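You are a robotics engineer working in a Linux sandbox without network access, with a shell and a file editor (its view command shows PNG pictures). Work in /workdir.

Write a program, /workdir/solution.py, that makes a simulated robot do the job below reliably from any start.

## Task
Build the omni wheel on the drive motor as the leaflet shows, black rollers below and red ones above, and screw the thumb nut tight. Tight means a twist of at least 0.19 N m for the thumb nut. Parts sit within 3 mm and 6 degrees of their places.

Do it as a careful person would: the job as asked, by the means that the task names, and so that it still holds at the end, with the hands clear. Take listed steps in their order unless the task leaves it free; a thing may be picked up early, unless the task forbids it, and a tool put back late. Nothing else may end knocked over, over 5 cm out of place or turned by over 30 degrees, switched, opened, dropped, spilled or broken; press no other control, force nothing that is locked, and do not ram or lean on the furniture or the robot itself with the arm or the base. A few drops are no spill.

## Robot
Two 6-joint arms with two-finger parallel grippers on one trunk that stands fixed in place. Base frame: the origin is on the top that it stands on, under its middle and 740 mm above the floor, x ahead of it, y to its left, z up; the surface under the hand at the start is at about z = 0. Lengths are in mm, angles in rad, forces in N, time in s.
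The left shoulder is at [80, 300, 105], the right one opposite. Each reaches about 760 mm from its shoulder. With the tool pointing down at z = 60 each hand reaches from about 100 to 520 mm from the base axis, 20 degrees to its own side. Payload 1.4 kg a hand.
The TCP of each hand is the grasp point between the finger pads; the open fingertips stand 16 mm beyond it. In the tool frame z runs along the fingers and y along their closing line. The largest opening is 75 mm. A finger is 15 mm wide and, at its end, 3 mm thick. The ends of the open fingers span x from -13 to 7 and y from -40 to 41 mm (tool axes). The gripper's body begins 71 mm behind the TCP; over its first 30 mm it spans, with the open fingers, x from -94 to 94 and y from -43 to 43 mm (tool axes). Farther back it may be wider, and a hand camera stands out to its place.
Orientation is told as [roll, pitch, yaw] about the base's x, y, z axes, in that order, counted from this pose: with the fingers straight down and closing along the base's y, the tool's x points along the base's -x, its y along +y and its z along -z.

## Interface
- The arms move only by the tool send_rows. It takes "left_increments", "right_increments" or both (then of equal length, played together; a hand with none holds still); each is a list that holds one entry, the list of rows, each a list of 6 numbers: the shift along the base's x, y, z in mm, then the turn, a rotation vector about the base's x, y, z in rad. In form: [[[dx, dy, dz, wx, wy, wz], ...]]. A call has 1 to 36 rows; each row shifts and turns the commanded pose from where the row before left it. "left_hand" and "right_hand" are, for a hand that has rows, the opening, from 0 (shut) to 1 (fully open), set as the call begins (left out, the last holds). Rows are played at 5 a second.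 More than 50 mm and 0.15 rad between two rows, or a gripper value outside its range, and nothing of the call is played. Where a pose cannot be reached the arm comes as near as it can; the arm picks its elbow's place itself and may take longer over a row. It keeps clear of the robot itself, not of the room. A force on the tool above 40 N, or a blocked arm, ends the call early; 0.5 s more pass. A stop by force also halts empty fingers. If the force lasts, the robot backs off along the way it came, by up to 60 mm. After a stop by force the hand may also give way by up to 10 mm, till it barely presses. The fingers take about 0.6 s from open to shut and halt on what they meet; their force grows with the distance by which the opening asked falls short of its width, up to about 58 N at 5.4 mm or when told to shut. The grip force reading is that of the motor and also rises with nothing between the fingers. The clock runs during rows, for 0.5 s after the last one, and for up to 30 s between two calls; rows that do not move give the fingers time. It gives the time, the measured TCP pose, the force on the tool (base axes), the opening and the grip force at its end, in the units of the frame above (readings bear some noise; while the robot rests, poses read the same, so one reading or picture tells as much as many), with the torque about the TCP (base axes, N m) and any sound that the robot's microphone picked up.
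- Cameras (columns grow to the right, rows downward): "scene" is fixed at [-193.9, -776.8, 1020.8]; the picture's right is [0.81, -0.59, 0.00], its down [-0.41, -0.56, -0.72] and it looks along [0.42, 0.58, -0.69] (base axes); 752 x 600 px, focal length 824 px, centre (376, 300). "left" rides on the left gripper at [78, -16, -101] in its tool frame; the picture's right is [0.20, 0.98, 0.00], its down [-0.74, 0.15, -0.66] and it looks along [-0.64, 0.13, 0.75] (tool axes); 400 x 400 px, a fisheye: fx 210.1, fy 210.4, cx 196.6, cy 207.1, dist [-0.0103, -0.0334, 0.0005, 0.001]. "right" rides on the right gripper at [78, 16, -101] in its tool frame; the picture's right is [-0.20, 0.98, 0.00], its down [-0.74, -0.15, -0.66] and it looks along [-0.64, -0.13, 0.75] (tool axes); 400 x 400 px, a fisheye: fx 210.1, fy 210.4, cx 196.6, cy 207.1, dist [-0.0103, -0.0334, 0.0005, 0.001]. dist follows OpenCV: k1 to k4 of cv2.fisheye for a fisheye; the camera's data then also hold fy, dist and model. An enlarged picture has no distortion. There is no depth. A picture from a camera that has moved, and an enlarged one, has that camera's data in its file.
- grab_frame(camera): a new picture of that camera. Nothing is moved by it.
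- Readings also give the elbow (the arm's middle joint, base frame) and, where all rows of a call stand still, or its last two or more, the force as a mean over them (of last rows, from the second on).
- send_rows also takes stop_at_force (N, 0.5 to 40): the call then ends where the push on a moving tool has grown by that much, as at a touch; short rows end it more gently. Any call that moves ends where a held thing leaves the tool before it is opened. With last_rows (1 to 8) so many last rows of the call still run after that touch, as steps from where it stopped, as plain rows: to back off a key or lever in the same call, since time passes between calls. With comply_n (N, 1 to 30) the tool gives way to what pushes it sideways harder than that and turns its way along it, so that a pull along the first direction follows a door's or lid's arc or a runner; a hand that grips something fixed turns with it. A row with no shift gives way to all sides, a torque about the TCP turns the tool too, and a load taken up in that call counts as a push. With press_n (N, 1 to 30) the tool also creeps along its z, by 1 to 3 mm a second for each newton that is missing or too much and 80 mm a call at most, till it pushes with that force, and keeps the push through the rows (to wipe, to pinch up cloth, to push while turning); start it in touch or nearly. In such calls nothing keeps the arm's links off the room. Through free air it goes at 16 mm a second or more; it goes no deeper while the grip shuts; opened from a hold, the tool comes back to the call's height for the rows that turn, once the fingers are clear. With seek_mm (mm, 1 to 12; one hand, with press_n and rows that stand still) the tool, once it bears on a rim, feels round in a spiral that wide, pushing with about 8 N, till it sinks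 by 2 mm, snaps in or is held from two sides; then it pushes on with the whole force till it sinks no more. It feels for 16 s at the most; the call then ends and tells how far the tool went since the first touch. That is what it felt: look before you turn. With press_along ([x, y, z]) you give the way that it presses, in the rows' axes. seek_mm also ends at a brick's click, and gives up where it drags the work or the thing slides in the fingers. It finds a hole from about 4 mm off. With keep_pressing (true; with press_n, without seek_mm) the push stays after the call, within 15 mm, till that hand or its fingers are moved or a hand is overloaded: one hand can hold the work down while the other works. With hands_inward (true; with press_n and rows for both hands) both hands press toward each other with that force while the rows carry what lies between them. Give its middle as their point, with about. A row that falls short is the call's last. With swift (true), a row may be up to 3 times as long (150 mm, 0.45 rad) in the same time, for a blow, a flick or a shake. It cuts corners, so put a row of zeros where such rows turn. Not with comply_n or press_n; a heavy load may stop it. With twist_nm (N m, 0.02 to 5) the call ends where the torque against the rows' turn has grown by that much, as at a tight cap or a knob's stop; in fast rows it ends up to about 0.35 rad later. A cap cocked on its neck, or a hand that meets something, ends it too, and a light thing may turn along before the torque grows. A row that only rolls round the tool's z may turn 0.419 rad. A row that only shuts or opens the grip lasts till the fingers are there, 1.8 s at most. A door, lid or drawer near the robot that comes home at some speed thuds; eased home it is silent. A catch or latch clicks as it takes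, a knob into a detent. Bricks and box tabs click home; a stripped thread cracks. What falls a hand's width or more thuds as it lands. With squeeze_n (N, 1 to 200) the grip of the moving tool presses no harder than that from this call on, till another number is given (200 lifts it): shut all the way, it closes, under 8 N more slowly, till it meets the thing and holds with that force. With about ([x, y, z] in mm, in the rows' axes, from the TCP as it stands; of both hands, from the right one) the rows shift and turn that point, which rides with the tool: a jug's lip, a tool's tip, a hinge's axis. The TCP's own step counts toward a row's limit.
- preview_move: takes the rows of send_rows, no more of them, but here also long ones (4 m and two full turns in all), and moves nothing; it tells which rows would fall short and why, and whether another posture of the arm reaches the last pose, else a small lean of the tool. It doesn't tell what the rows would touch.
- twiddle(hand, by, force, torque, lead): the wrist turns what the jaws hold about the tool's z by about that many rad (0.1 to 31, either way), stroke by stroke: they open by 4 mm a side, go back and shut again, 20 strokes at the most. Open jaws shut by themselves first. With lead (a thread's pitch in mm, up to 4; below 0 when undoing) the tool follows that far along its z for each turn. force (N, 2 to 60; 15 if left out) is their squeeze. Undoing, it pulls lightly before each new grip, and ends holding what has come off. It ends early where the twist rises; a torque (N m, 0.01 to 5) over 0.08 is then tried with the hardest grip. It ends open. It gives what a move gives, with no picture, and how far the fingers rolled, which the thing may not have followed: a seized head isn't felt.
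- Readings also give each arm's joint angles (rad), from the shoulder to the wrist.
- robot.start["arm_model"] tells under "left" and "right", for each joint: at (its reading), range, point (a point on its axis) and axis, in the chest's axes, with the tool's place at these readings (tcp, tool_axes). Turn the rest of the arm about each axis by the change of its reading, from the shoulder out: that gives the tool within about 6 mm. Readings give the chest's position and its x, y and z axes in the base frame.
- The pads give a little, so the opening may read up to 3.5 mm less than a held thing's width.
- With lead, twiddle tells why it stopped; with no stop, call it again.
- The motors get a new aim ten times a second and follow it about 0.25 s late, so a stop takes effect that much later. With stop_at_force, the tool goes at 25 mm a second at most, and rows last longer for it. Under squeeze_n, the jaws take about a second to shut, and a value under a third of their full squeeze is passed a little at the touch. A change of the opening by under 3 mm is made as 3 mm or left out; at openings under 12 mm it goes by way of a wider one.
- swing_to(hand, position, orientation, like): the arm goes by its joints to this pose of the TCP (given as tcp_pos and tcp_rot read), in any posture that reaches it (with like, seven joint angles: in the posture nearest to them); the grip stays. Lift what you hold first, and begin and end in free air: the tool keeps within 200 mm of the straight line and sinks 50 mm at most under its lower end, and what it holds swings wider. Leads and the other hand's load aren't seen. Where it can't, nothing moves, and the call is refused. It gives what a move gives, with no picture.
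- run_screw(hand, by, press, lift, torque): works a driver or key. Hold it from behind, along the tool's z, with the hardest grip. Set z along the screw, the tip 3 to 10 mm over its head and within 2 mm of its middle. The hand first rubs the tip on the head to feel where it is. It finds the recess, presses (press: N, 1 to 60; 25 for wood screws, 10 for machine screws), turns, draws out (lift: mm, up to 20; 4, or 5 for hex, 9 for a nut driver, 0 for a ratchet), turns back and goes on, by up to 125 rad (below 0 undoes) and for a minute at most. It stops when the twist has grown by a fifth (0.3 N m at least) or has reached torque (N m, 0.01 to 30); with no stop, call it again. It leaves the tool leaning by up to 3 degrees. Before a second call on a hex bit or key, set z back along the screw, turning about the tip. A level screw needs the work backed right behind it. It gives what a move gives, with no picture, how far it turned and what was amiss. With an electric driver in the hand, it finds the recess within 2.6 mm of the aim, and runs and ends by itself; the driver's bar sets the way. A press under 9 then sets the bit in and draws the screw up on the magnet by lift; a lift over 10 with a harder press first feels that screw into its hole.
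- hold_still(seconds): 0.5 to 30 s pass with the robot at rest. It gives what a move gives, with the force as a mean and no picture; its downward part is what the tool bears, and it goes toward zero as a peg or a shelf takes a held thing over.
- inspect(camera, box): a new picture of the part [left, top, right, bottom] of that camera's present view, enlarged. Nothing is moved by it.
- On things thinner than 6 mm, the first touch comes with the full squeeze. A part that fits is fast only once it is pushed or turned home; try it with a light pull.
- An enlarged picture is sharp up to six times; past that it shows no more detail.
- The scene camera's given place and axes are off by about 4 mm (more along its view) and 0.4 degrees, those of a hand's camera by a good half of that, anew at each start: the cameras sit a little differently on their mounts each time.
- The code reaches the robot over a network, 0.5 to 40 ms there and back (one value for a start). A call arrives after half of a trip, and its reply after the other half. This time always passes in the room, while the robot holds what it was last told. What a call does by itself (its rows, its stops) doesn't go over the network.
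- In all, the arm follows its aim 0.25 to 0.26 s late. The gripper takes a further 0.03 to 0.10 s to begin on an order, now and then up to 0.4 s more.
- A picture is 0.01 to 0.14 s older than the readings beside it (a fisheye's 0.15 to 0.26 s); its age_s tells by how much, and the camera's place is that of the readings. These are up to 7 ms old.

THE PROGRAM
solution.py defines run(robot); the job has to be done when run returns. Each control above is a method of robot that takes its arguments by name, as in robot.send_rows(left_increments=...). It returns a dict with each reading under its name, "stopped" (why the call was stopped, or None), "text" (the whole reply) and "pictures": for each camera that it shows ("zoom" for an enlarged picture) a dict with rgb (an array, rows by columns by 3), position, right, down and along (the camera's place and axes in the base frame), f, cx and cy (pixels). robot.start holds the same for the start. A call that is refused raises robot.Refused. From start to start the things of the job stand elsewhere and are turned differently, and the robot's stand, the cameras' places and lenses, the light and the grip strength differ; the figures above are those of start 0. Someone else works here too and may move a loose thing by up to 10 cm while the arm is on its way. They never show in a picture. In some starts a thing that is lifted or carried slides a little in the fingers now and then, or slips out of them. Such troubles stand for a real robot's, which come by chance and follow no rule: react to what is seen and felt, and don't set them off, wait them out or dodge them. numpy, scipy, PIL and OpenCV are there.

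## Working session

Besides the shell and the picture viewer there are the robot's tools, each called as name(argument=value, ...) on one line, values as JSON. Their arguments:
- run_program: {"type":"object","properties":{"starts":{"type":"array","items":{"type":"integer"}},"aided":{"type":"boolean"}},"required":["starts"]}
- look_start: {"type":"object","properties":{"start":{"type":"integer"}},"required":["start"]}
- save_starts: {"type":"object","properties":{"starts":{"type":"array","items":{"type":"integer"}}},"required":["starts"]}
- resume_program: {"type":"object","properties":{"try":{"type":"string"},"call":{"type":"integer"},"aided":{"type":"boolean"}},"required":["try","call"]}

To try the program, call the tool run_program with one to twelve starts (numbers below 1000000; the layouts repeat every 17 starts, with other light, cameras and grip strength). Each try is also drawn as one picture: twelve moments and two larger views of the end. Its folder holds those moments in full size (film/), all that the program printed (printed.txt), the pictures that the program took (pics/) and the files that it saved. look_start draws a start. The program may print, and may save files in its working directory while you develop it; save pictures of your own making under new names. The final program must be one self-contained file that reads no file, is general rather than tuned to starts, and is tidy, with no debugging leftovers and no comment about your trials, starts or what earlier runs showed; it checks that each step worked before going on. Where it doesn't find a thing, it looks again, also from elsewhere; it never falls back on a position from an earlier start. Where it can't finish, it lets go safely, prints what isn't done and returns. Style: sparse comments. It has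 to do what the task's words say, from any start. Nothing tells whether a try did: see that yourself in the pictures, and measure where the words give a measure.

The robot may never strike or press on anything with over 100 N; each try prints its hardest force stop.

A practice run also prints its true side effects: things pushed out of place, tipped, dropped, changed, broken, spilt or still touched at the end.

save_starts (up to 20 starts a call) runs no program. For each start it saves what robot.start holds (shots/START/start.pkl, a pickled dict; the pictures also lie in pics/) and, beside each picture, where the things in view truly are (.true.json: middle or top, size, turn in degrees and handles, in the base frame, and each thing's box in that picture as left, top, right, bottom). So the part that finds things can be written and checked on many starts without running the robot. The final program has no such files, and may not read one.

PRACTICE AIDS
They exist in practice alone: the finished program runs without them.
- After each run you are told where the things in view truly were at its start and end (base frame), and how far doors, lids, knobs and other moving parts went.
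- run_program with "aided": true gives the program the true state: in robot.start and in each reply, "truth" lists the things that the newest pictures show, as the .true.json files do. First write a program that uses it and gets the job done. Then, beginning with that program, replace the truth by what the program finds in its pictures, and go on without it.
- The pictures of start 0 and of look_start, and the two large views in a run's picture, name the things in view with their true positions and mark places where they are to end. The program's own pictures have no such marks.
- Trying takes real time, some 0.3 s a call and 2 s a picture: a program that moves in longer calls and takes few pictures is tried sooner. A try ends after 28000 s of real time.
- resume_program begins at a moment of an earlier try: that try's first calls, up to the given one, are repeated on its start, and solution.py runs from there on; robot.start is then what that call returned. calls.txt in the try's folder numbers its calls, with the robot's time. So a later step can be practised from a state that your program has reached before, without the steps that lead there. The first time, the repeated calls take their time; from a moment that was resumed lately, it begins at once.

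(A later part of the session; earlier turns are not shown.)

```bash
cd /workdir; cat solution.py | tail -c +75501
```

```text
s a plate's play on the shaft; its rollers turn with it."""
        turn = turned(2, np.clip(wrap(yaw, np.pi / 2), -0.07, 0.07) - yaw_of(plate.T))
        for t in self.wheel:
            if t is plate or ROLLERS.get(t.name) == plate.name:
                t.T = turn @ t.T

    def line_up(self, base, seat, height, tolerance):
        """Brings the held part over a seat (in the frame of a fitted part), for the shoulder alone to lower it in."""
        arm = self.arm
        for tries in range(10):
            X, goal = arm.held(), self.seen @ base.T @ seat
            above = turn_between(self.seen[:3, 2], UP) @ (X[:3, 3] - goal[:3, 3])
            lowered = arm.chain.forward(arm.raised(arm.q, -above[2])) @ arm.load.T
            miss = -above - (lowered[:3, 3] - X[:3, 3])
            turn = rotvec(alike(arm.load.name, goal, lowered)[:3, :3] @ lowered[:3, :3].T)
            coarse = abs(above[2] - height) > 9 or norm(miss[:2]) > 6 or norm(turn[:2]) > 3 * DEG
            if not coarse and max(norm(miss[:2]), abs(turn[2]) / (1.5 * DEG)) < tolerance * max(tries / 2.5, 1):
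                return above[2]
            if coarse:
                q = arm.chain.solve(nudged(lowered, np.r_[miss, turn]) @ inv(arm.load.T))
                if arm.chain.slack(q) < -0.06:
                    raise Moved("the seat is out of reach with this hold")
                arm.follow([arm.raised(q, height)], 10)
            else:
                arm.trim(X[:3, 3], [*miss[:2], (height - above[2]) * (abs(height - above[2]) > 3)], turn[2])
            self.sight()
        raise Setback("the " + arm.load.name + " does not get over its seat")

    def bring(self, seat):
        """Carries the part over its seat, clear above the shaft, and finds the wheel there."""
        arm = self.arm
        height = SHAFT_TOP + 38 - seat[2, 3] - arm.load.shape.points[:, 2].min() / 2
        self.travel(arm.raised(arm.chain.solve(self.motor @ seat @ inv(arm.load.T)), height))
        self.find_wheel()
        self.sight(spread(6, 3))

    def lies(self, base, seat):
        """Where the held part is, seen from its seat."""
        return inv(self.seen @ base.T @ seat) @ self.arm.held()

    def locate(self, part, known):
        """Sees the wheel, and where a part that is not held lies on it: at its place, or caught above it."""
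        arm = self.arm
        views = [arm.camera.zoom(outline(part.name, self.seen @ part.T), 12),
                 arm.camera.zoom(apply(self.seen, np.r_[ring(62, 60, 12), ring(62, 130, 12)]), 6)]
        self.refit_wheel(views, spread(4, 1.5), part)
        X, blockers = self.seen @ part.T, arm.parts() + self.wheel_parts(self.seen, part)
        found = fit(views, [(part.shape, np.eye(4))], X, (X, known), blockers)
        if found.score < (0.45 if part.name in ("white", "nut") else 0.65):
            starts = [X @ upright(z * UP, a * DEG)
                      for z in range(0, 140 - int(part.place[2]), 6) for a in (0, 22, 45, -22)]
            found = max(found, lock_on(views[1], part.name, starts, blockers), key=lambda f: f.merit)
        lies = inv(self.seen) @ alike(part.name, found.T, X)
        if found.score < 0.4:
            raise Setback("the " + part.name + " is not to be seen on the wheel")
        return lies

    def leave(self, seat, M):
        """Notes that the held part is now loose on the wheel, which stands at pose M."""
        arm, load = self.arm, self.arm.load
        self.loose, arm.load = Loose(arm, Thing(load.name, seat), inv(M) @ arm.held(), inv(load.T)), None

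    def let_go(self, seat):
        self.leave(seat, self.seen)
        self.arm.grip(OPENING[self.loose.part.name][1], 4)
        self.arm.glide(shifted(self.arm.T, 25 * UP), 8)
        return self.sits(self.loose)

    def look_again(self):
        """Goes back to the loose part; if it is not seen now, it will be sought on the table."""
        arm, part, left_at, tool = loose = self.loose
        self.use(arm)
        self.travel(arm.eased(shifted(self.motor @ left_at @ tool, 45 * UP)), OPENING[part.name][1])
        self.find_wheel()
        self.loose = None
        if self.sits(loose):
            return True
        self.back_off()
        return False

    def sits(self, loose):
        """Tells whether a part that was let go sits in its place; one that does not is gripped again."""
        arm, part, left_at, tool = loose
        leeway = 2 if part.name == "nut" else 1
        for _ in range(2):
            lies = self.locate(part, spread(4, 5))
            self.loose, error = loose, offset(lies, part.T)
            if norm(error[:3]) < 2.5 * leeway and norm(error[3:]) < 5 * DEG * leeway:
                self.loose = None
                self.wheel.append(part)
                if part.name in PLATES:
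                    self.turn_plate(part, yaw_of(lies))
                arm.glide(shifted(arm.T, 30 * UP))
                return True
        self.grasp(part.name, self.seen @ alike(part.name, lies, left_at), tool, 12, WIDTH[part.name])
        self.loose = None
        return False

    def fit_plate(self, seat, turn):
        """Lowers the plate on the square of the shaft; where it catches, it is rocked, let go, or lined up anew."""
        arm, level, base = self.arm, seat[2, 3], self.top_plate()
        at = lambda z: pose((z - base.place[2]) * UP) @ turn
        self.bring(pose(140 * UP) @ turn)
        self.line_up(base, at(140), 13, 1.5)
        left = np.inf
        for tries in range(12):
            if tries % 4 == 0:
                arm.sink(self.line_up(base, at(123), 10, 0.9) + min(123 - level, 8), 0.005)
            self.sight()
            left, before = self.lies(base, at(level))[2, 3], left
            aside = offset(self.seen @ base.T @ at(level + left), arm.held())[[0, 1, 5]]
            if left < 1.5 or tries % 4 == 3 and norm(aside[:2]) < 2.2:
                if self.let_go(upright(level * UP, yaw_of(base.T))):
                    return
            elif left + level < 121.5 and 9 < left < before - 1.5:
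                arm.follow(arm.line(shifted(arm.T, -left * UP)), 5, extra=0.003)
            elif tries % 4 < 3:
                arm.rock(np.clip(left, 2, 6), 3 * DEG, aside)
        raise Setback("the " + arm.load.name + " plate does not go home")

    def fit_roller(self, place, turn):
        """Lowers the roller into its notches; where a pin catches, it lifts and aims a little aside."""
        arm, base = self.arm, self.top_plate()
        seat, caught = inv(base.T) @ place @ turn, []
        self.bring(place @ turn)
        self.line_up(base, seat, 42, 6)
        for tries in range(7):
            aim = min(np.arange(-3, 3.1, 0.25),
                      key=lambda x: abs(x) + 3 * sum(max(1.2 - abs(x - c), 0) for c in caught))
            arm.sink(self.line_up(base, seat @ pose([aim, 0, 0]), 19.5, 0.6), 0.003)
            self.sight()
            lies = turn @ self.lies(base, seat)
            if lies[2, 3] < min(3 + tries, 5) and self.let_go(base.T @ seat @ inv(turn)):
                return
            if lies[2, 3] > 9:
                caught.append((inv(turn) @ lies)[0, 3])
            arm.sink(lies[2, 3] - 20)
            self.sight()
        raise Setback("the " + arm.load.name + " roller does not go in")

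    def screw_path(self, X, tool, start, end, lift=0.0, step=0.13, bend=np.zeros((1, 6))):
        """Postures that turn the nut clockwise from pose X and down its thread, from one angle to another."""
        poses = [nudged(X, np.polyval(bend, a)) @ upright(-PITCH * a / (2 * np.pi) * UP, -a) @ tool
                 for a in np.linspace(start, end, int(abs(end - start) / step) + 2)]
        return [self.arm.raised(q, lift) for q in self.arm.chain.solve(np.array(poses))]

    def fit_nut(self, _, turn):
        """Sets the nut on the shaft, aiming nearer or farther if it catches, and starts it on the thread."""
        arm, base, tip = self.arm, self.wheel[0], pose(141 * UP) @ turn
        self.bring(tip)
        away = -unit((inv(arm.load.T) @ arm.mount)[:3, 3] * [1, 1, 0])
        for aim, rocking in itertools.product((0, 2.5, -2.5, 0, 5, -5), (False, True)):
            if rocking:
                arm.rock(4, 0, np.zeros(3))
            else:
                arm.sink(self.line_up(base, tip @ pose(aim * away), 8, 0.6) + 5, 0.003)
            self.sight()
            if self.lies(base, pose(THREAD_TOP * UP))[2, 3] < 2:
                arm.follow(self.screw_path(arm.held(), inv(arm.load.T), 0, 45 * DEG, -1.5)[1:], 30, 0)
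                if self.let_go(pose(THREAD_TOP * UP)):
                    return
                break
        raise Setback("the nut does not go on the shaft")

    def rehearse(self, nut, tool, angle):
        """Goes back through the stroke above the nut; gives how the readings' error changes along it."""
        stops, sights = np.linspace(angle, 0, 3), []
        self.travel(self.screw_path(self.motor @ nut.T, tool, angle, angle, 50)[0], OPENING["nut"][0])
        self.find_wheel()
        for start, end in zip([angle, *stops], stops):
            self.arm.follow(self.screw_path(self.seen @ nut.T, tool, start, end, 24)[1:], 40)
            if start > end:
                self.find_wheel()
            nut.T = pose(self.locate(nut, ON_SHAFT)[2, 3] * UP)
            sights.append(self.seen @ pose(THREAD_TOP * UP))
        return np.polyfit(stops, [offset(S, sights[-1]) for S in sights], 2)

    def snug(self, path, a, end, step):
        """Turns the nut in short steps with the hardest grip, and opens: (the angle reached, whether it is tight)."""
        arm, twists, tight = self.arm, [0.0], False
        arm.grip(0, 6, squeeze_n=200)
        while a < end and not tight:
            a, before = a + (0.05 if twists[-1] > 0.3 else step), a
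            p, q = path(before, a)
            arm.play([q + arm.lag * np.clip((q - p) / 0.001, -1, 1)] * 2)
            twists.append(arm.twist)
            tight = twists[-1] > TIGHT or min(twists[-4:]) > 0.8 * TIGHT
        arm.grip(OPENING["nut"][1], 4)
        return a, tight

    def tighten(self):
        """Screws the nut down stroke by stroke, with a light grip till it is nearly home."""
        (nut,), room, heights = self.fitted("nut"), self.room(self.wheel), []
        sweeps = [(best_sweep(arm, self.motor, tool, room, OPENING["nut"][1]), cost, arm, tool)
                  for cost, arm, tool in self.options("nut")]
        (_, turn, angle), _, arm, tool = min(sweeps, key=lambda s: s[0][0] + s[1])
        if turn is None:
            raise Setback("no hand can turn the nut")
        self.use(arm)
        tool, per_turn = turn @ tool, round(2 * np.pi / angle)
        bend = self.rehearse(nut, tool, angle)
        arm.follow(self.screw_path(self.seen @ nut.T, tool, 0, 0, 4)[1:], 8)
        while not self.tight:
            heights.append(self.locate(nut, ON_SHAFT)[2, 3])
            nut.T = pose(np.median(heights[-3:]) * UP)
            idle = sum(z < heights[-1] + 1 for z in heights) / per_turn
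            if idle > 4 or len(heights) > 12 * per_turn:
                raise Setback("the nut does not go home")
            path = functools.partial(self.screw_path, self.seen @ nut.T, tool, bend=bend)
            arm.trim(arm.T[:3, 3], offset(self.seen @ nut.T @ tool, arm.T)[:3])
            if nut.place[2] > NUT_SEAT + 2.8 and idle < 2:
                arm.follow(path(0, angle, -1.5 * (nut.place[2] > THREAD_TOP - 1))[1:], 45, 0, wait=4, squeeze_n=15)
                arm.grip(OPENING["nut"][1], 4)
                reached, felt = angle, False
            else:
                reached, felt = self.snug(path, 0, angle - 0.05, 0.1)
            if felt:  # a finger that has caught on something feels the same, so try again at another angle
                other = reached - 0.7 if reached > 0.7 else min(reached + 0.5, angle - 0.35)
                arm.follow(path(reached, other, 4) + path(other, other)[1:], 45)
                reached, felt = self.snug(path, other, other + 0.35, 0.05)
            self.tight = felt and nut.place[2] < NUT_SEAT + 3.5
            if not self.tight:
                arm.follow(path(reached, 0, 4), 45)

    def has_lost_load(self):
        arm = self.arm
        arm.grip(None, 2)
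        return bool(arm.load) and arm.gap < WIDTH[arm.load.name] - 12

    def add(self, name):
        """Takes a part of this kind, unless a hand holds one, and fits it."""
        if self.loose and self.look_again():
            return
        places = self.free_seats(name)
        self.use(max(self.arms, key=lambda arm: (bool(arm.load), arm is self.arm)))
        if self.arm.load and self.failures > 2:
            self.set_down()
        if not self.arm.load:
            plan = self.next_plan(name, places)
            if not plan.arm:
                raise Setback("no " + name + " part is in sight and in reach")
            self.use(plan.arm)
            self.take(plan)
            places.sort(key=lambda seat: seat is not plan.seat)
        arm, room = self.arm, self.room(self.wheel)
        held_amiss = arm.gap > WIDTH[name] + 7 or arm.load.T[2, 2] > -0.4
        for seat in [] if held_amiss else places:
            turn = self.hold_at_seat(arm, name, seat, inv(arm.load.T), room)[1]
            if turn is not None:
                break
        else:
            self.set_down()
            raise Moved("the " + name + " needs another hold")
        try:
            (self.fit_plate if name in PLATES else self.fit_roller if name in ROLLERS else self.fit_nut)(seat, turn)
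        except Setback:
            if self.has_lost_load() and norm((arm.held() - self.motor @ seat)[:2, 3]) < 25:
                self.leave(pose(THREAD_TOP * UP) if name == "nut" else seat, self.motor)
            raise

    def back_off(self):
        """Notes whether the part is still held, and lifts the hand clear, with a held part off the shaft."""
        arm = self.arm
        if self.has_lost_load():
            arm.load = None
        if not arm.load:
            arm.grip(arm.gap + 10, 3)
        on_shaft = arm.load and norm((arm.held() - self.motor)[:2, 3]) < 30
        arm.glide(shifted(arm.T, max(45, SHAFT_TOP + 20 - arm.held()[2, 3] if on_shaft else 0) * UP), 10)


# ---------------------------------------------------------------- the job

def build(work, setbacks):
    """Does one step after another; after a setback it backs off, looks again and goes on."""
    trouble = None
    for _ in range(60):
        for arm in work.arms:
            arm.leeway = min(work.failures, 6)
            arm.failed_at = arm.failed_at if trouble else []
        try:
            if trouble:
                work.back_off()
            if not work.named("leaflet"):
                work.begin()
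            if work.motor is None or trouble and not isinstance(trouble, Moved):
                work.survey([work.due()] * (work.failures % 3 == 2))
            if not work.due():
                return work.tighten()
            work.add(work.due())
            trouble, work.failures = None, 0
        except setbacks as error:
            print("Setback:", str(error)[:120])
            trouble = error
            work.failures += 1
            work.arm.failed_at += [] if isinstance(error, Moved) else [work.arm.T]
            if work.failures > 12:
                return


def run(robot):
    work, setbacks = Work(robot), (Setback, robot.Refused, ValueError)
    build(work, setbacks)
    for work.arm in sorted(work.arms, key=lambda arm: arm is not work.arm):
        for step in ([work.set_down] if work.arm.load else []) + [work.back_off, work.park]:
            try:
                step()
            except setbacks as error:
                print("Setback:", str(error)[:120])
    short = {name: count - len(work.fitted(name)) for name, count in STEPS.items()}
    missing = [f"{count} {name}" for name, count in short.items() if count]
    if work.tight:
        print("The wheel is built and the nut is tight.")
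    else:
        print("Not done: the nut is not tight; parts not fitted:", ", ".join(missing) or "none")
```

```bash
cd /workdir/dev; rm -rf src_makeway; mv src src_makeway; cp -r src_033 src; cd /workdir; cmp solution.py dev/final_033.py && echo "solution unchanged"; ls; ls tries 2>/dev/null | tail -30
```

```text
solution unchanged
dev
pics
runs
shots
solution.py
start0
```

run_program(starts=[51000,51002,51003,51005,51007,51009,51010,51011,51013,51014,51015,51016])

```text
start 51000: the program ran to its end; ended at 1021 s after 684 calls; force stops 0; side effects: none; picture: runs/035_start51000/film.png
truly, at the start (base frame, mm): drive motor middle [306.0, -49.0, 72.0], turned -79.0 degrees; white star plate middle [257.0, 181.0, 20.0], turned -108.0 degrees; blue star plate middle [344.0, 416.0, 14.0], turned -60.0 degrees; yellow star plate middle [432.0, 213.0, 18.0], turned -110.0 degrees; black roller middle [356.0, -203.0, 22.0], turned -117.0 degrees; black roller middle [359.0, -306.0, 22.0], turned -117.0 degrees; black roller middle [445.0, -249.0, 22.0], turned -117.0 degrees; black roller middle [448.0, -352.0, 22.0], turned -117.0 degrees; red roller middle [315.0, -283.0, 22.0], turned -117.0 degrees; red roller middle [400.0, -226.0, 22.0], turned -117.0 degrees; red roller middle [403.0, -329.0, 22.0], turned -117.0 degrees; red roller middle [489.0, -272.0, 22.0], turned -117.0 degrees; thumb nut middle [477.0, 35.0, 8.0], turned -148.0 degrees; roller rack middle [402.0, -278.0, 13.0], turned -117.0 degrees; round block middle [397.0, 352.0, 7.0], turned -115.0 degrees; round block middle [432.0, 213.0, 7.0], turned -110.0 degrees
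truly, at the end (base frame, mm): drive motor middle [306.0, -50.0, 72.0], turned -79.0 degrees; white star plate middle [307.0, -50.0, 86.0], turned -80.0 degrees; blue star plate middle [306.0, -49.0, 106.0], turned -170.0 degrees; yellow star plate middle [307.0, -50.0, 124.0], turned -170.0 degrees; black roller middle [352.0, -41.0, 89.0], turned -79.0 degrees; black roller middle [261.0, -57.0, 89.0], turned -80.0 degrees; black roller middle [315.0, -95.0, 89.0], turned -170.0 degrees; red roller middle [280.0, -87.0, 117.0], turned 145.0 degrees; red roller middle [268.0, -24.0, 117.0], turned -125.0 degrees; red roller middle [333.0, -11.0, 117.0], turned 145.0 degrees; red roller middle [343.0, -76.0, 117.0], turned -125.0 degrees; thumb nut middle [306.0, -50.0, 135.0], turned -111.0 degrees; round block middle [397.0, 352.0, 7.0], turned -115.0 degrees; round block middle [276.0, 196.0, 7.0], turned -117.0 degrees; roller rack middle [403.0, -278.0, 13.0], turned -117.0 degrees; round block middle [432.0, 213.0, 7.0], turned -110.0 degrees
Setback: the motor lies elsewhere
Setback: the motor lies elsewhere
Setback: the motor lies elsewhere
The wheel is built and the nut is tight.

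start 51002: the program ran to its end; ended at 962 s after 700 calls; force stops 0; side effects: none; picture: runs/035_start51002/film.png
truly, at the start (base frame, mm): drive motor middle [232.0, 80.0, 72.0], turned -13.0 degrees; white star plate middle [219.0, 259.0, 18.0], turned 18.0 degrees; blue star plate middle [225.0, 534.0, 14.0], turned -135.0 degrees; yellow star plate middle [375.0, 350.0, 18.0], turned -82.0 degrees; black roller middle [186.0, -119.0, 22.0], turned -86.0 degrees; black roller middle [243.0, -205.0, 22.0], turned -86.0 degrees; black roller middle [286.0, -111.0, 22.0], turned -86.0 degrees; black roller middle [343.0, -197.0, 22.0], turned -86.0 degrees; red roller middle [193.0, -209.0, 22.0], turned -86.0 degrees; red roller middle [236.0, -115.0, 22.0], turned -86.0 degrees; red roller middle [293.0, -201.0, 22.0], turned -86.0 degrees; red roller middle [336.0, -108.0, 22.0], turned -86.0 degrees; thumb nut middle [349.0, 90.0, 8.0], turned 15.0 degrees; round block middle [375.0, 350.0, 7.0], turned -82.0 degrees; round block middle [241.0, 291.0, 7.0], turned -87.0 degrees; roller rack middle [265.0, -158.0, 13.0], turned -86.0 degrees
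truly, at the end (base frame, mm): drive motor middle [232.0, 80.0, 72.0], turned -13.0 degrees; white star plate middle [232.0, 80.0, 86.0], turned -14.0 degrees; blue star plate middle [232.0, 80.0, 106.0], turned 76.0 degrees; yellow star plate middle [232.0, 80.0, 124.0], turned 165.0 degrees; black roller middle [277.0, 70.0, 89.0], turned -104.0 degrees; black roller middle [222.0, 36.0, 89.0], turned -14.0 degrees; black roller middle [188.0, 92.0, 89.0], turned -104.0 degrees; black roller middle [243.0, 125.0, 89.0], turned -13.0 degrees; red roller middle [272.0, 104.0, 117.0], turned -59.0 degrees; red roller middle [193.0, 57.0, 117.0], turned -59.0 degrees; red roller middle [209.0, 119.0, 117.0], turned 31.0 degrees; red roller middle [256.0, 41.0, 117.0], turned -149.0 degrees; thumb nut middle [232.0, 80.0, 135.0], turned 92.0 degrees; round block middle [242.0, 291.0, 7.0], turned -87.0 degrees; round block middle [310.0, 493.0, 7.0], turned -53.0 degrees; round block middle [376.0, 350.0, 7.0], turned -81.0 degrees
Setback: the nut lies elsewhere
The wheel is built and the nut is tight.

start 51003: the program ran to its end; ended at 921 s after 659 calls; force stops 0; side effects: none; picture: runs/035_start51003/film.png
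truly, at the start (base frame, mm): drive motor middle [304.0, -117.0, 72.0], turned 18.0 degrees; white star plate middle [299.0, 98.0, 15.0], turned 91.0 degrees; blue star plate middle [344.0, 333.0, 21.0], turned 33.0 degrees; yellow star plate middle [445.0, 77.0, 18.0], turned -97.0 degrees; black roller middle [173.0, -302.0, 22.0], turned -74.0 degrees; black roller middle [246.0, -374.0, 22.0], turned -74.0 degrees; black roller middle [269.0, -274.0, 22.0], turned -74.0 degrees; black roller middle [342.0, -346.0, 22.0], turned -74.0 degrees; red roller middle [198.0, -388.0, 22.0], turned -74.0 degrees; red roller middle [221.0, -288.0, 22.0], turned -74.0 degrees; red roller middle [294.0, -360.0, 22.0], turned -74.0 degrees; red roller middle [317.0, -260.0, 22.0], turned -74.0 degrees; thumb nut middle [550.0, -341.0, 8.0], turned -131.0 degrees; round block middle [402.0, 281.0, 7.0], turned -104.0 degrees; roller rack middle [258.0, -324.0, 13.0], turned -74.0 degrees; round block middle [330.0, 145.0, 7.0], turned -94.0 degrees
truly, at the end (base frame, mm): drive motor middle [304.0, -117.0, 72.0], turned 18.0 degrees; white star plate middle [304.0, -116.0, 86.0], turned 18.0 degrees; blue star plate middle [303.0, -117.0, 106.0], turned -72.0 degrees; yellow star plate middle [303.0, -116.0, 124.0], turned -72.0 degrees; black roller middle [317.0, -160.0, 89.0], turned -162.0 degrees; black roller middle [289.0, -73.0, 89.0], turned 18.0 degrees; black roller middle [260.0, -130.0, 89.0], turned -72.0 degrees; black roller middle [348.0, -102.0, 89.0], turned -72.0 degrees; red roller middle [263.0, -95.0, 117.0], turned 63.0 degrees; red roller middle [282.0, -157.0, 117.0], turned -27.0 degrees; red roller middle [325.0, -76.0, 117.0], turned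 -27.0 degrees; red roller middle [344.0, -137.0, 117.0], turned -117.0 degrees; thumb nut middle [304.0, -117.0, 135.0], turned -25.0 degrees; roller rack middle [256.0, -325.0, 13.0], turned -74.0 degrees; round block middle [402.0, 281.0, 7.0], turned -105.0 degrees; round block middle [330.0, 146.0, 7.0], turned -95.0 degrees
The wheel is built and the nut is tight.

start 51005: the program ran to its end; ended at 1005 s after 697 calls; force stops 0; side effects: none; picture: runs/035_start51005/film.png
truly, at the start (base frame, mm): drive motor middle [370.0, -104.0, 72.0], turned -84.0 degrees; white star plate middle [140.0, -36.0, 6.0], turned 113.0 degrees; blue star plate middle [263.0, 366.0, 23.0], turned -50.0 degrees; yellow star plate middle [412.0, 167.0, 18.0], turned -63.0 degrees; black roller middle [227.0, -261.0, 22.0], turned -88.0 degrees; black roller middle [280.0, -350.0, 22.0], turned -88.0 degrees; black roller middle [327.0, -258.0, 22.0], turned -88.0 degrees; black roller middle [380.0, -347.0, 22.0], turned -88.0 degrees; red roller middle [230.0, -351.0, 22.0], turned -88.0 degrees; red roller middle [277.0, -260.0, 22.0], turned -88.0 degrees; red roller middle [330.0, -348.0, 22.0], turned -88.0 degrees; red roller middle [377.0, -257.0, 22.0], turned -88.0 degrees; thumb nut middle [432.0, 48.0, 8.0], turned 113.0 degrees; roller rack middle [304.0, -304.0, 13.0], turned -88.0 degrees; round block middle [412.0, 167.0, 7.0], turned -63.0 degrees; round block middle [227.0, 319.0, 7.0], turned -109.0 degrees
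truly, at the end (base frame, mm): drive motor middle [370.0, -104.0, 72.0], turned -84.0 degrees; white star plate middle [370.0, -104.0, 86.0], turned 6.0 degrees; blue star plate middle [370.0, -104.0, 106.0], turned -174.0 degrees; yellow star plate middle [370.0, -104.0, 124.0], turned -174.0 degrees; black roller middle [374.0, -150.0, 89.0], turned 5.0 degrees; black roller middle [366.0, -58.0, 89.0], turned 5.0 degrees; black roller middle [324.0, -109.0, 89.0], turned -85.0 degrees; black roller middle [416.0, -100.0, 89.0], turned 96.0 degrees; red roller middle [341.0, -140.0, 117.0], turned -39.0 degrees; red roller middle [405.0, -133.0, 117.0], turned -129.0 degrees; red roller middle [399.0, -68.0, 117.0], turned -39.0 degrees; red roller middle [334.0, -75.0, 117.0], turned -129.0 degrees; thumb nut middle [370.0, -104.0, 135.0], turned -158.0 degrees; round block middle [227.0, 319.0, 7.0], turned -109.0 degrees; roller rack middle [302.0, -304.0, 13.0], turned -88.0 degrees; round block middle [260.0, 140.0, 7.0], turned -90.0 degrees
Setback: the yellow lies elsewhere
Setback: the nut lies elsewhere
The wheel is built and the nut is tight.

start 51007: the program ran to its end; ended at 1051 s after 738 calls; force stops 0; side effects: none; picture: runs/035_start51007/film.png
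truly, at the start (base frame, mm): drive motor middle [322.0, 116.0, 72.0], turned 7.0 degrees; white star plate middle [399.0, 451.0, 6.0], turned 131.0 degrees; blue star plate middle [200.0, 374.0, 14.0], turned -81.0 degrees; yellow star plate middle [464.0, 264.0, 18.0], turned -93.0 degrees; black roller middle [310.0, -141.0, 22.0], turned -117.0 degrees; black roller middle [314.0, -244.0, 22.0], turned -117.0 degrees; black roller middle [400.0, -186.0, 22.0], turned -117.0 degrees; black roller middle [404.0, -289.0, 22.0], turned -117.0 degrees; red roller middle [270.0, -221.0, 22.0], turned -117.0 degrees; red roller middle [355.0, -163.0, 22.0], turned -117.0 degrees; red roller middle [359.0, -266.0, 22.0], turned -117.0 degrees; red roller middle [444.0, -208.0, 22.0], turned -117.0 degrees; thumb nut middle [467.0, 36.0, 8.0], turned -155.0 degrees; round block middle [464.0, 264.0, 7.0], turned -93.0 degrees; roller rack middle [357.0, -215.0, 13.0], turned -117.0 degrees; round block middle [300.0, 390.0, 7.0], turned -90.0 degrees
truly, at the end (base frame, mm): drive motor middle [322.0, 116.0, 72.0], turned 7.0 degrees; white star plate middle [322.0, 116.0, 86.0], turned 98.0 degrees; blue star plate middle [322.0, 116.0, 106.0], turned -82.0 degrees; yellow star plate middle [322.0, 116.0, 124.0], turned -82.0 degrees; black roller middle [328.0, 70.0, 89.0], turned 8.0 degrees; black roller middle [367.0, 122.0, 89.0], turned -82.0 degrees; black roller middle [316.0, 161.0, 89.0], turned -172.0 degrees; black roller middle [276.0, 109.0, 89.0], turned -82.0 degrees; red roller middle [350.0, 153.0, 117.0], turned -37.0 degrees; red roller middle [359.0, 88.0, 117.0], turned 53.0 degrees; red roller middle [285.0, 144.0, 117.0], turned -127.0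 degrees; red roller middle [295.0, 79.0, 117.0], turned -37.0 degrees; thumb nut middle [322.0, 116.0, 135.0], turned -27.0 degrees; round block middle [300.0, 390.0, 7.0], turned -90.0 degrees; round block middle [260.0, 240.0, 7.0], turned -90.0 degrees; roller rack middle [357.0, -215.0, 13.0], turned -117.0 degrees
Setback: the motor lies elsewhere
The wheel is built and the nut is tight.

start 51009: the program ran to its end; ended at 1018 s after 750 calls; force stops 0; side effects: none; picture: runs/035_start51009/film.png
truly, at the start (base frame, mm): drive motor middle [364.0, 22.0, 72.0], turned -72.0 degrees; white star plate middle [273.0, 182.0, 14.0], turned 102.0 degrees; blue star plate middle [206.0, 479.0, 14.0], turned 134.0 degrees; yellow star plate middle [433.0, 226.0, 18.0], turned -67.0 degrees; black roller middle [251.0, -253.0, 22.0], turned -57.0 degrees; black roller middle [342.0, -302.0, 22.0], turned -57.0 degrees; black roller middle [335.0, -199.0, 22.0], turned -57.0 degrees; black roller middle [426.0, -247.0, 22.0], turned -57.0 degrees; red roller middle [300.0, -329.0, 22.0], turned -57.0 degrees; red roller middle [293.0, -226.0, 22.0], turned -57.0 degrees; red roller middle [384.0, -274.0, 22.0], turned -57.0 degrees; red roller middle [377.0, -172.0, 22.0], turned -57.0 degrees; thumb nut middle [485.0, 40.0, 8.0], turned 7.0 degrees; round block middle [433.0, 226.0, 7.0], turned -67.0 degrees; roller rack middle [339.0, -250.0, 13.0], turned -57.0 degrees; round block middle [310.0, 240.0, 7.0], turned -90.0 degrees
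truly, at the end (base frame, mm): drive motor middle [364.0, 22.0, 72.0], turned -72.0 degrees; white star plate middle [364.0, 22.0, 86.0], turned 18.0 degrees; blue star plate middle [364.0, 22.0, 106.0], turned 19.0 degrees; yellow star plate middle [364.0, 22.0, 124.0], turned 19.0 degrees; black roller middle [378.0, -21.0, 89.0], turned 19.0 degrees; black roller middle [320.0, 8.0, 89.0], turned 108.0 degrees; black roller middle [407.0, 37.0, 89.0], turned -71.0 degrees; black roller middle [350.0, 66.0, 89.0], turned 18.0 degrees; red roller middle [323.0, 43.0, 117.0], turned 64.0 degrees; red roller middle [385.0, 64.0, 117.0], turned -26.0 degrees; red roller middle [405.0, 2.0, 117.0], turned 64.0 degrees; red roller middle [344.0, -19.0, 117.0], turned 154.0 degrees; thumb nut middle [364.0, 22.0, 135.0], turned 111.0 degrees; round block middle [244.0, 399.0, 7.0], turned -111.0 degrees; roller rack middle [338.0, -251.0, 13.0], turned -57.0 degrees; round block middle [310.0, 240.0, 7.0], turned -90.0 degrees
Setback: the motor lies elsewhere
The wheel is built and the nut is tight.

start 51010: the program ran to its end; ended at 1109 s after 760 calls; force stops 0; side effects: none; picture: runs/035_start51010/film.png
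truly, at the start (base frame, mm): drive motor middle [481.0, 47.0, 72.0], turned 103.0 degrees; white star plate middle [413.0, -182.0, 6.0], turned -49.0 degrees; blue star plate middle [694.0, 124.0, 14.0], turned 43.0 degrees; yellow star plate middle [666.0, -149.0, 18.0], turned -172.0 degrees; black roller middle [231.0, -28.0, 22.0], turned -166.0 degrees; black roller middle [155.0, -99.0, 22.0], turned -166.0 degrees; black roller middle [255.0, -125.0, 22.0], turned -166.0 degrees; black roller middle [180.0, -196.0, 22.0], turned -166.0 degrees; red roller middle [143.0, -50.0, 22.0], turned -166.0 degrees; red roller middle [243.0, -77.0, 22.0], turned -166.0 degrees; red roller middle [167.0, -147.0, 22.0], turned -166.0 degrees; red roller middle [267.0, -174.0, 22.0], turned -166.0 degrees; thumb nut middle [536.0, -201.0, 8.0], turned -72.0 degrees; wheel leaflet middle [439.0, -389.0, 133.0], turned 179.0 degrees; roller rack middle [205.0, -112.0, 13.0], turned -166.0 degrees; round block middle [666.0, -149.0, 7.0], turned -172.0 degrees
truly, at the end (base frame, mm): drive motor middle [481.0, 47.0, 72.0], turned 103.0 degrees; white star plate middle [481.0, 47.0, 86.0], turned 13.0 degrees; blue star plate middle [480.0, 47.0, 106.0], turned 13.0 degrees; yellow star plate middle [480.0, 47.0, 124.0], turned -167.0 degrees; black roller middle [471.0, 92.0, 89.0], turned 13.0 degrees; black roller middle [526.0, 58.0, 89.0], turned 103.0 degrees; black roller middle [491.0, 3.0, 89.0], turned -168.0 degrees; black roller middle [436.0, 37.0, 89.0], turned -77.0 degrees; red roller middle [505.0, 86.0, 117.0], turned -32.0 degrees; red roller middle [520.0, 23.0, 117.0], turned -122.0 degrees; red roller middle [456.0, 9.0, 117.0], turned -32.0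 degrees; red roller middle [441.0, 72.0, 117.0], turned -122.0 degrees; thumb nut middle [481.0, 47.0, 135.0], turned 9.0 degrees; wheel leaflet middle [439.0, -389.0, 133.0], turned 179.0 degrees; roller rack middle [205.0, -113.0, 13.0], turned -166.0 degrees
The wheel is built and the nut is tight.

start 51011: the program ran to its end; ended at 1095 s after 773 calls; force stops 0; side effects: none; picture: runs/035_start51011/film.png
truly, at the start (base frame, mm): drive motor middle [332.0, -3.0, 72.0], turned 67.0 degrees; white star plate middle [224.0, 261.0, 17.0], turned 50.0 degrees; blue star plate middle [263.0, 486.0, 14.0], turned -42.0 degrees; yellow star plate middle [421.0, 244.0, 18.0], turned -122.0 degrees; black roller middle [201.0, -155.0, 22.0], turned -88.0 degrees; black roller middle [254.0, -243.0, 22.0], turned -88.0 degrees; black roller middle [301.0, -151.0, 22.0], turned -88.0 degrees; black roller middle [353.0, -240.0, 22.0], turned -88.0 degrees; red roller middle [204.0, -245.0, 22.0], turned -88.0 degrees; red roller middle [251.0, -153.0, 22.0], turned -88.0 degrees; red roller middle [304.0, -241.0, 22.0], turned -88.0 degrees; red roller middle [351.0, -150.0, 22.0], turned -88.0 degrees; thumb nut middle [479.0, 117.0, 8.0], turned 110.0 degrees; round block middle [421.0, 244.0, 7.0], turned -122.0 degrees; round block middle [267.0, 244.0, 7.0], turned -106.0 degrees; round block middle [274.0, 392.0, 7.0], turned -79.0 degrees
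truly, at the end (base frame, mm): drive motor middle [332.0, -3.0, 72.0], turned 67.0 degrees; white star plate middle [332.0, -3.0, 86.0], turned -24.0 degrees; blue star plate middle [332.0, -3.0, 106.0], turned 157.0 degrees; yellow star plate middle [332.0, -3.0, 124.0], turned 156.0 degrees; black roller middle [374.0, -21.0, 89.0], turned -114.0 degrees; black roller middle [313.0, -45.0, 89.0], turned -24.0 degrees; black roller middle [289.0, 15.0, 89.0], turned -114.0 degrees; black roller middle [350.0, 40.0, 89.0], turned -24.0 degrees; red roller middle [374.0, 13.0, 117.0], turned -69.0 degrees; red roller middle [315.0, 39.0, 117.0], turned -158.0 degrees; red roller middle [348.0, -46.0, 117.0], turned 22.0 degrees; red roller middle [289.0, -20.0, 117.0], turned -68.0 degrees; thumb nut middle [332.0, -3.0, 135.0], turned 122.0 degrees; round block middle [274.0, 392.0, 7.0], turned -79.0 degrees; round block middle [268.0, 244.0, 7.0], turned -106.0 degrees; roller rack middle [275.0, -197.0, 13.0], turned -88.0 degrees
Setback: the motor lies elsewhere
The wheel is built and the nut is tight.

start 51013: the program ran to its end; ended at 1016 s after 726 calls; force stops 0; side effects: none; picture: runs/035_start51013/film.png
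truly, at the start (base frame, mm): drive motor middle [273.0, -50.0, 72.0], turned 90.0 degrees; white star plate middle [189.0, 310.0, 6.0], turned -174.0 degrees; blue star plate middle [455.0, 383.0, 23.0], turned -82.0 degrees; yellow star plate middle [368.0, 198.0, 18.0], turned -91.0 degrees; black roller middle [259.0, -200.0, 22.0], turned -111.0 degrees; black roller middle [274.0, -302.0, 22.0], turned -111.0 degrees; black roller middle [352.0, -236.0, 22.0], turned -111.0 degrees; black roller middle [367.0, -337.0, 22.0], turned -111.0 degrees; red roller middle [227.0, -284.0, 22.0], turned -111.0 degrees; red roller middle [306.0, -218.0, 22.0], turned -111.0 degrees; red roller middle [320.0, -320.0, 22.0], turned -111.0 degrees; red roller middle [399.0, -253.0, 22.0], turned -111.0 degrees; thumb nut middle [411.0, -108.0, 8.0], turned -144.0 degrees; round block middle [410.0, 343.0, 7.0], turned -79.0 degrees; round block middle [368.0, 198.0, 7.0], turned -91.0 degrees; roller rack middle [313.0, -269.0, 13.0], turned -111.0 degrees
truly, at the end (base frame, mm): drive motor middle [273.0, -50.0, 72.0], turned 90.0 degrees; white star plate middle [273.0, -50.0, 86.0], turned 0.0 degrees; blue star plate middle [273.0, -50.0, 106.0], turned 180.0 degrees; yellow star plate middle [273.0, -50.0, 124.0], turned 180.0 degrees; black roller middle [318.0, -51.0, 89.0], turned -90.0 degrees; black roller middle [226.0, -51.0, 89.0], turned 89.0 degrees; black roller middle [272.0, -96.0, 89.0], turned 179.0 degrees; black roller middle [272.0, -4.0, 89.0], turned 0.0 degrees; red roller middle [240.0, -83.0, 117.0], turned -45.0 degrees; red roller middle [240.0, -17.0, 117.0], turned -135.0 degrees; red roller middle [305.0, -18.0, 117.0], turned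 135.0 degrees; red roller middle [305.0, -82.0, 117.0], turned -135.0 degrees; thumb nut middle [273.0, -50.0, 135.0], turned -43.0 degrees; roller rack middle [314.0, -269.0, 13.0], turned -111.0 degrees; round block middle [410.0, 343.0, 7.0], turned -79.0 degrees; round block middle [260.0, 190.0, 7.0], turned -90.0 degrees
Setback: the motor lies elsewhere
The wheel is built and the nut is tight.

start 51014: the program ran to its end; ended at 986 s after 711 calls; force stops 0; side effects: none; picture: runs/035_start51014/film.png
truly, at the start (base frame, mm): drive motor middle [289.0, -93.0, 72.0], turned 15.0 degrees; white star plate middle [166.0, 99.0, 6.0], turned -153.0 degrees; blue star plate middle [227.0, 303.0, 22.0], turned 7.0 degrees; yellow star plate middle [503.0, 133.0, 18.0], turned -88.0 degrees; black roller middle [348.0, -232.0, 22.0], turned -94.0 degrees; black roller middle [391.0, -325.0, 22.0], turned -94.0 degrees; black roller middle [448.0, -239.0, 22.0], turned -94.0 degrees; black roller middle [491.0, -332.0, 22.0], turned -94.0 degrees; red roller middle [342.0, -322.0, 22.0], turned -94.0 degrees; red roller middle [398.0, -236.0, 22.0], turned -94.0 degrees; red roller middle [441.0, -329.0, 22.0], turned -94.0 degrees; red roller middle [498.0, -243.0, 22.0], turned -94.0 degrees; thumb nut middle [550.0, 32.0, 8.0], turned -90.0 degrees; roller rack middle [420.0, -282.0, 13.0], turned -94.0 degrees; round block middle [292.0, 297.0, 7.0], turned -70.0 degrees; round block middle [310.0, 140.0, 7.0], turned -90.0 degrees
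truly, at the end (base frame, mm): drive motor middle [289.0, -93.0, 72.0], turned 15.0 degrees; white star plate middle [289.0, -93.0, 86.0], turned -75.0 degrees; blue star plate middle [289.0, -93.0, 106.0], turned -75.0 degrees; yellow star plate middle [289.0, -93.0, 124.0], turned -165.0 degrees; black roller middle [300.0, -137.0, 89.0], turned 15.0 degrees; black roller middle [245.0, -105.0, 89.0], turned 105.0 degrees; black roller middle [333.0, -81.0, 89.0], turned 105.0 degrees; red roller middle [266.0, -133.0, 117.0], turned -29.0 degrees; red roller middle [249.0, -70.0, 117.0], turned -119.0 degrees; red roller middle [312.0, -53.0, 117.0], turned -30.0 degrees; red roller middle [329.0, -116.0, 117.0], turned -120.0 degrees; thumb nut middle [289.0, -93.0, 135.0], turned -51.0 degrees; round block middle [292.0, 297.0, 7.0], turned -70.0 degrees; roller rack middle [419.0, -282.0, 13.0], turned -94.0 degrees; round block middle [310.0, 140.0, 7.0], turned -90.0 degrees
The wheel is built and the nut is tight.

start 51015: the program ran to its end; ended at 1522 s after 963 calls; force stops 0; side effects: none; picture: runs/035_start51015/film.png
truly, at the start (base frame, mm): drive motor middle [456.0, -13.0, 72.0], turned 49.0 degrees; white star plate middle [143.0, 29.0, 6.0], turned -11.0 degrees; blue star plate middle [420.0, 429.0, 23.0], turned 174.0 degrees; yellow star plate middle [452.0, 205.0, 18.0], turned -81.0 degrees; black roller middle [392.0, -170.0, 22.0], turned -97.0 degrees; black roller middle [431.0, -266.0, 22.0], turned -97.0 degrees; black roller middle [492.0, -182.0, 22.0], turned -97.0 degrees; black roller middle [531.0, -278.0, 22.0], turned -97.0 degrees; red roller middle [382.0, -260.0, 22.0], turned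 -97.0 degrees; red roller middle [442.0, -176.0, 22.0], turned -97.0 degrees; red roller middle [481.0, -272.0, 22.0], turned -97.0 degrees; red roller middle [541.0, -188.0, 22.0], turned -97.0 degrees; thumb nut middle [278.0, 35.0, 8.0], turned -143.0 degrees; round block middle [310.0, 240.0, 7.0], turned -90.0 degrees; round block middle [452.0, 205.0, 7.0], turned -81.0 degrees; roller rack middle [462.0, -224.0, 13.0], turned -97.0 degrees
truly, at the end (base frame, mm): drive motor middle [456.0, -13.0, 72.0], turned 49.0 degrees; white star plate middle [456.0, -13.0, 86.0], turned -130.0 degrees; blue star plate middle [456.0, -13.0, 106.0], turned 139.0 degrees; yellow star plate middle [456.0, -13.0, 124.0], turned -131.0 degrees; black roller middle [485.0, 22.0, 89.0], turned -41.0 degrees; black roller middle [426.0, -48.0, 89.0], turned 140.0 degrees; black roller middle [491.0, -44.0, 89.0], turned -130.0 degrees; black roller middle [421.0, 16.0, 89.0], turned -131.0 degrees; red roller middle [453.0, 33.0, 117.0], turned -176.0 degrees; red roller middle [410.0, -16.0, 117.0], turned -86.0 degrees; red roller middle [459.0, -59.0, 117.0], turned -176.0 degrees; red roller middle [502.0, -10.0, 117.0], turned -86.0 degrees; thumb nut middle [456.0, -13.0, 135.0], turned -49.0 degrees; round block middle [365.0, 428.0, 7.0], turned -98.0 degrees; round block middle [310.0, 240.0, 7.0], turned -90.0 degrees; round block middle [456.0, 204.0, 7.0], turned -81.0 degrees
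Setback: the white is out of sight
Setback: the white lies elsewhere
Setback: the white lies elsewhere
Setback: stopped in row 5 (right hand): the held thing left the tool; the commanded pose is now the measured one
Setback: the black lies elsewhere
Setback: the black needs another hold
Setback: the blue lies elsewhere
Setback: the red needs another hold
Setback: the red lies elsewhere
Setback: the motor lies elsewhere
The wheel is built and the nut is tight.

start 51016: the program ran to its end; ended at 1023 s after 675 calls; force stops 0; side effects: none; picture: runs/035_start51016/film.png
truly, at the start (base frame, mm): drive motor middle [348.0, 52.0, 72.0], turned 153.0 degrees; white star plate middle [186.0, 137.0, 6.0], turned -90.0 degrees; blue star plate middle [205.0, 422.0, 23.0], turned -33.0 degrees; yellow star plate middle [442.0, 227.0, 18.0], turned -83.0 degrees; black roller middle [280.0, -142.0, 22.0], turned -77.0 degrees; black roller middle [349.0, -218.0, 22.0], turned -77.0 degrees; black roller middle [378.0, -120.0, 22.0], turned -77.0 degrees; black roller middle [446.0, -196.0, 22.0], turned -77.0 degrees; red roller middle [300.0, -229.0, 22.0], turned -77.0 degrees; red roller middle [329.0, -131.0, 22.0], turned -77.0 degrees; red roller middle [398.0, -207.0, 22.0], turned -77.0 degrees; red roller middle [426.0, -108.0, 22.0], turned -77.0 degrees; thumb nut middle [577.0, -188.0, 8.0], turned -140.0 degrees; round block middle [442.0, 227.0, 7.0], turned -83.0 degrees; round block middle [310.0, 240.0, 7.0], turned -90.0 degrees; roller rack middle [364.0, -169.0, 13.0], turned -77.0 degrees
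truly, at the end (base frame, mm): drive motor middle [348.0, 52.0, 72.0], turned 153.0 degrees; white star plate middle [348.0, 52.0, 86.0], turned -118.0 degrees; blue star plate middle [348.0, 52.0, 106.0], turned 152.0 degrees; yellow star plate middle [347.0, 52.0, 124.0], turned -119.0 degrees; black roller middle [388.0, 30.0, 89.0], turned -118.0 degrees; black roller middle [370.0, 92.0, 89.0], turned -29.0 degrees; black roller middle [326.0, 11.0, 89.0], turned -28.0 degrees; black roller middle [307.0, 73.0, 89.0], turned 62.0 degrees; red roller middle [391.0, 65.0, 117.0], turned -73.0 degrees; red roller middle [361.0, 8.0, 117.0], turned -163.0 degrees; red roller middle [335.0, 96.0, 117.0], turned 17.0 degrees; red roller middle [304.0, 39.0, 117.0], turned -73.0 degrees; thumb nut middle [348.0, 52.0, 135.0], turned -89.0 degrees; round block middle [249.0, 391.0, 7.0], turned -97.0 degrees; round block middle [310.0, 240.0, 7.0], turned -90.0 degrees; roller rack middle [363.0, -169.0, 13.0], turned -77.0 degrees
The wheel is built and the nut is tight.
```

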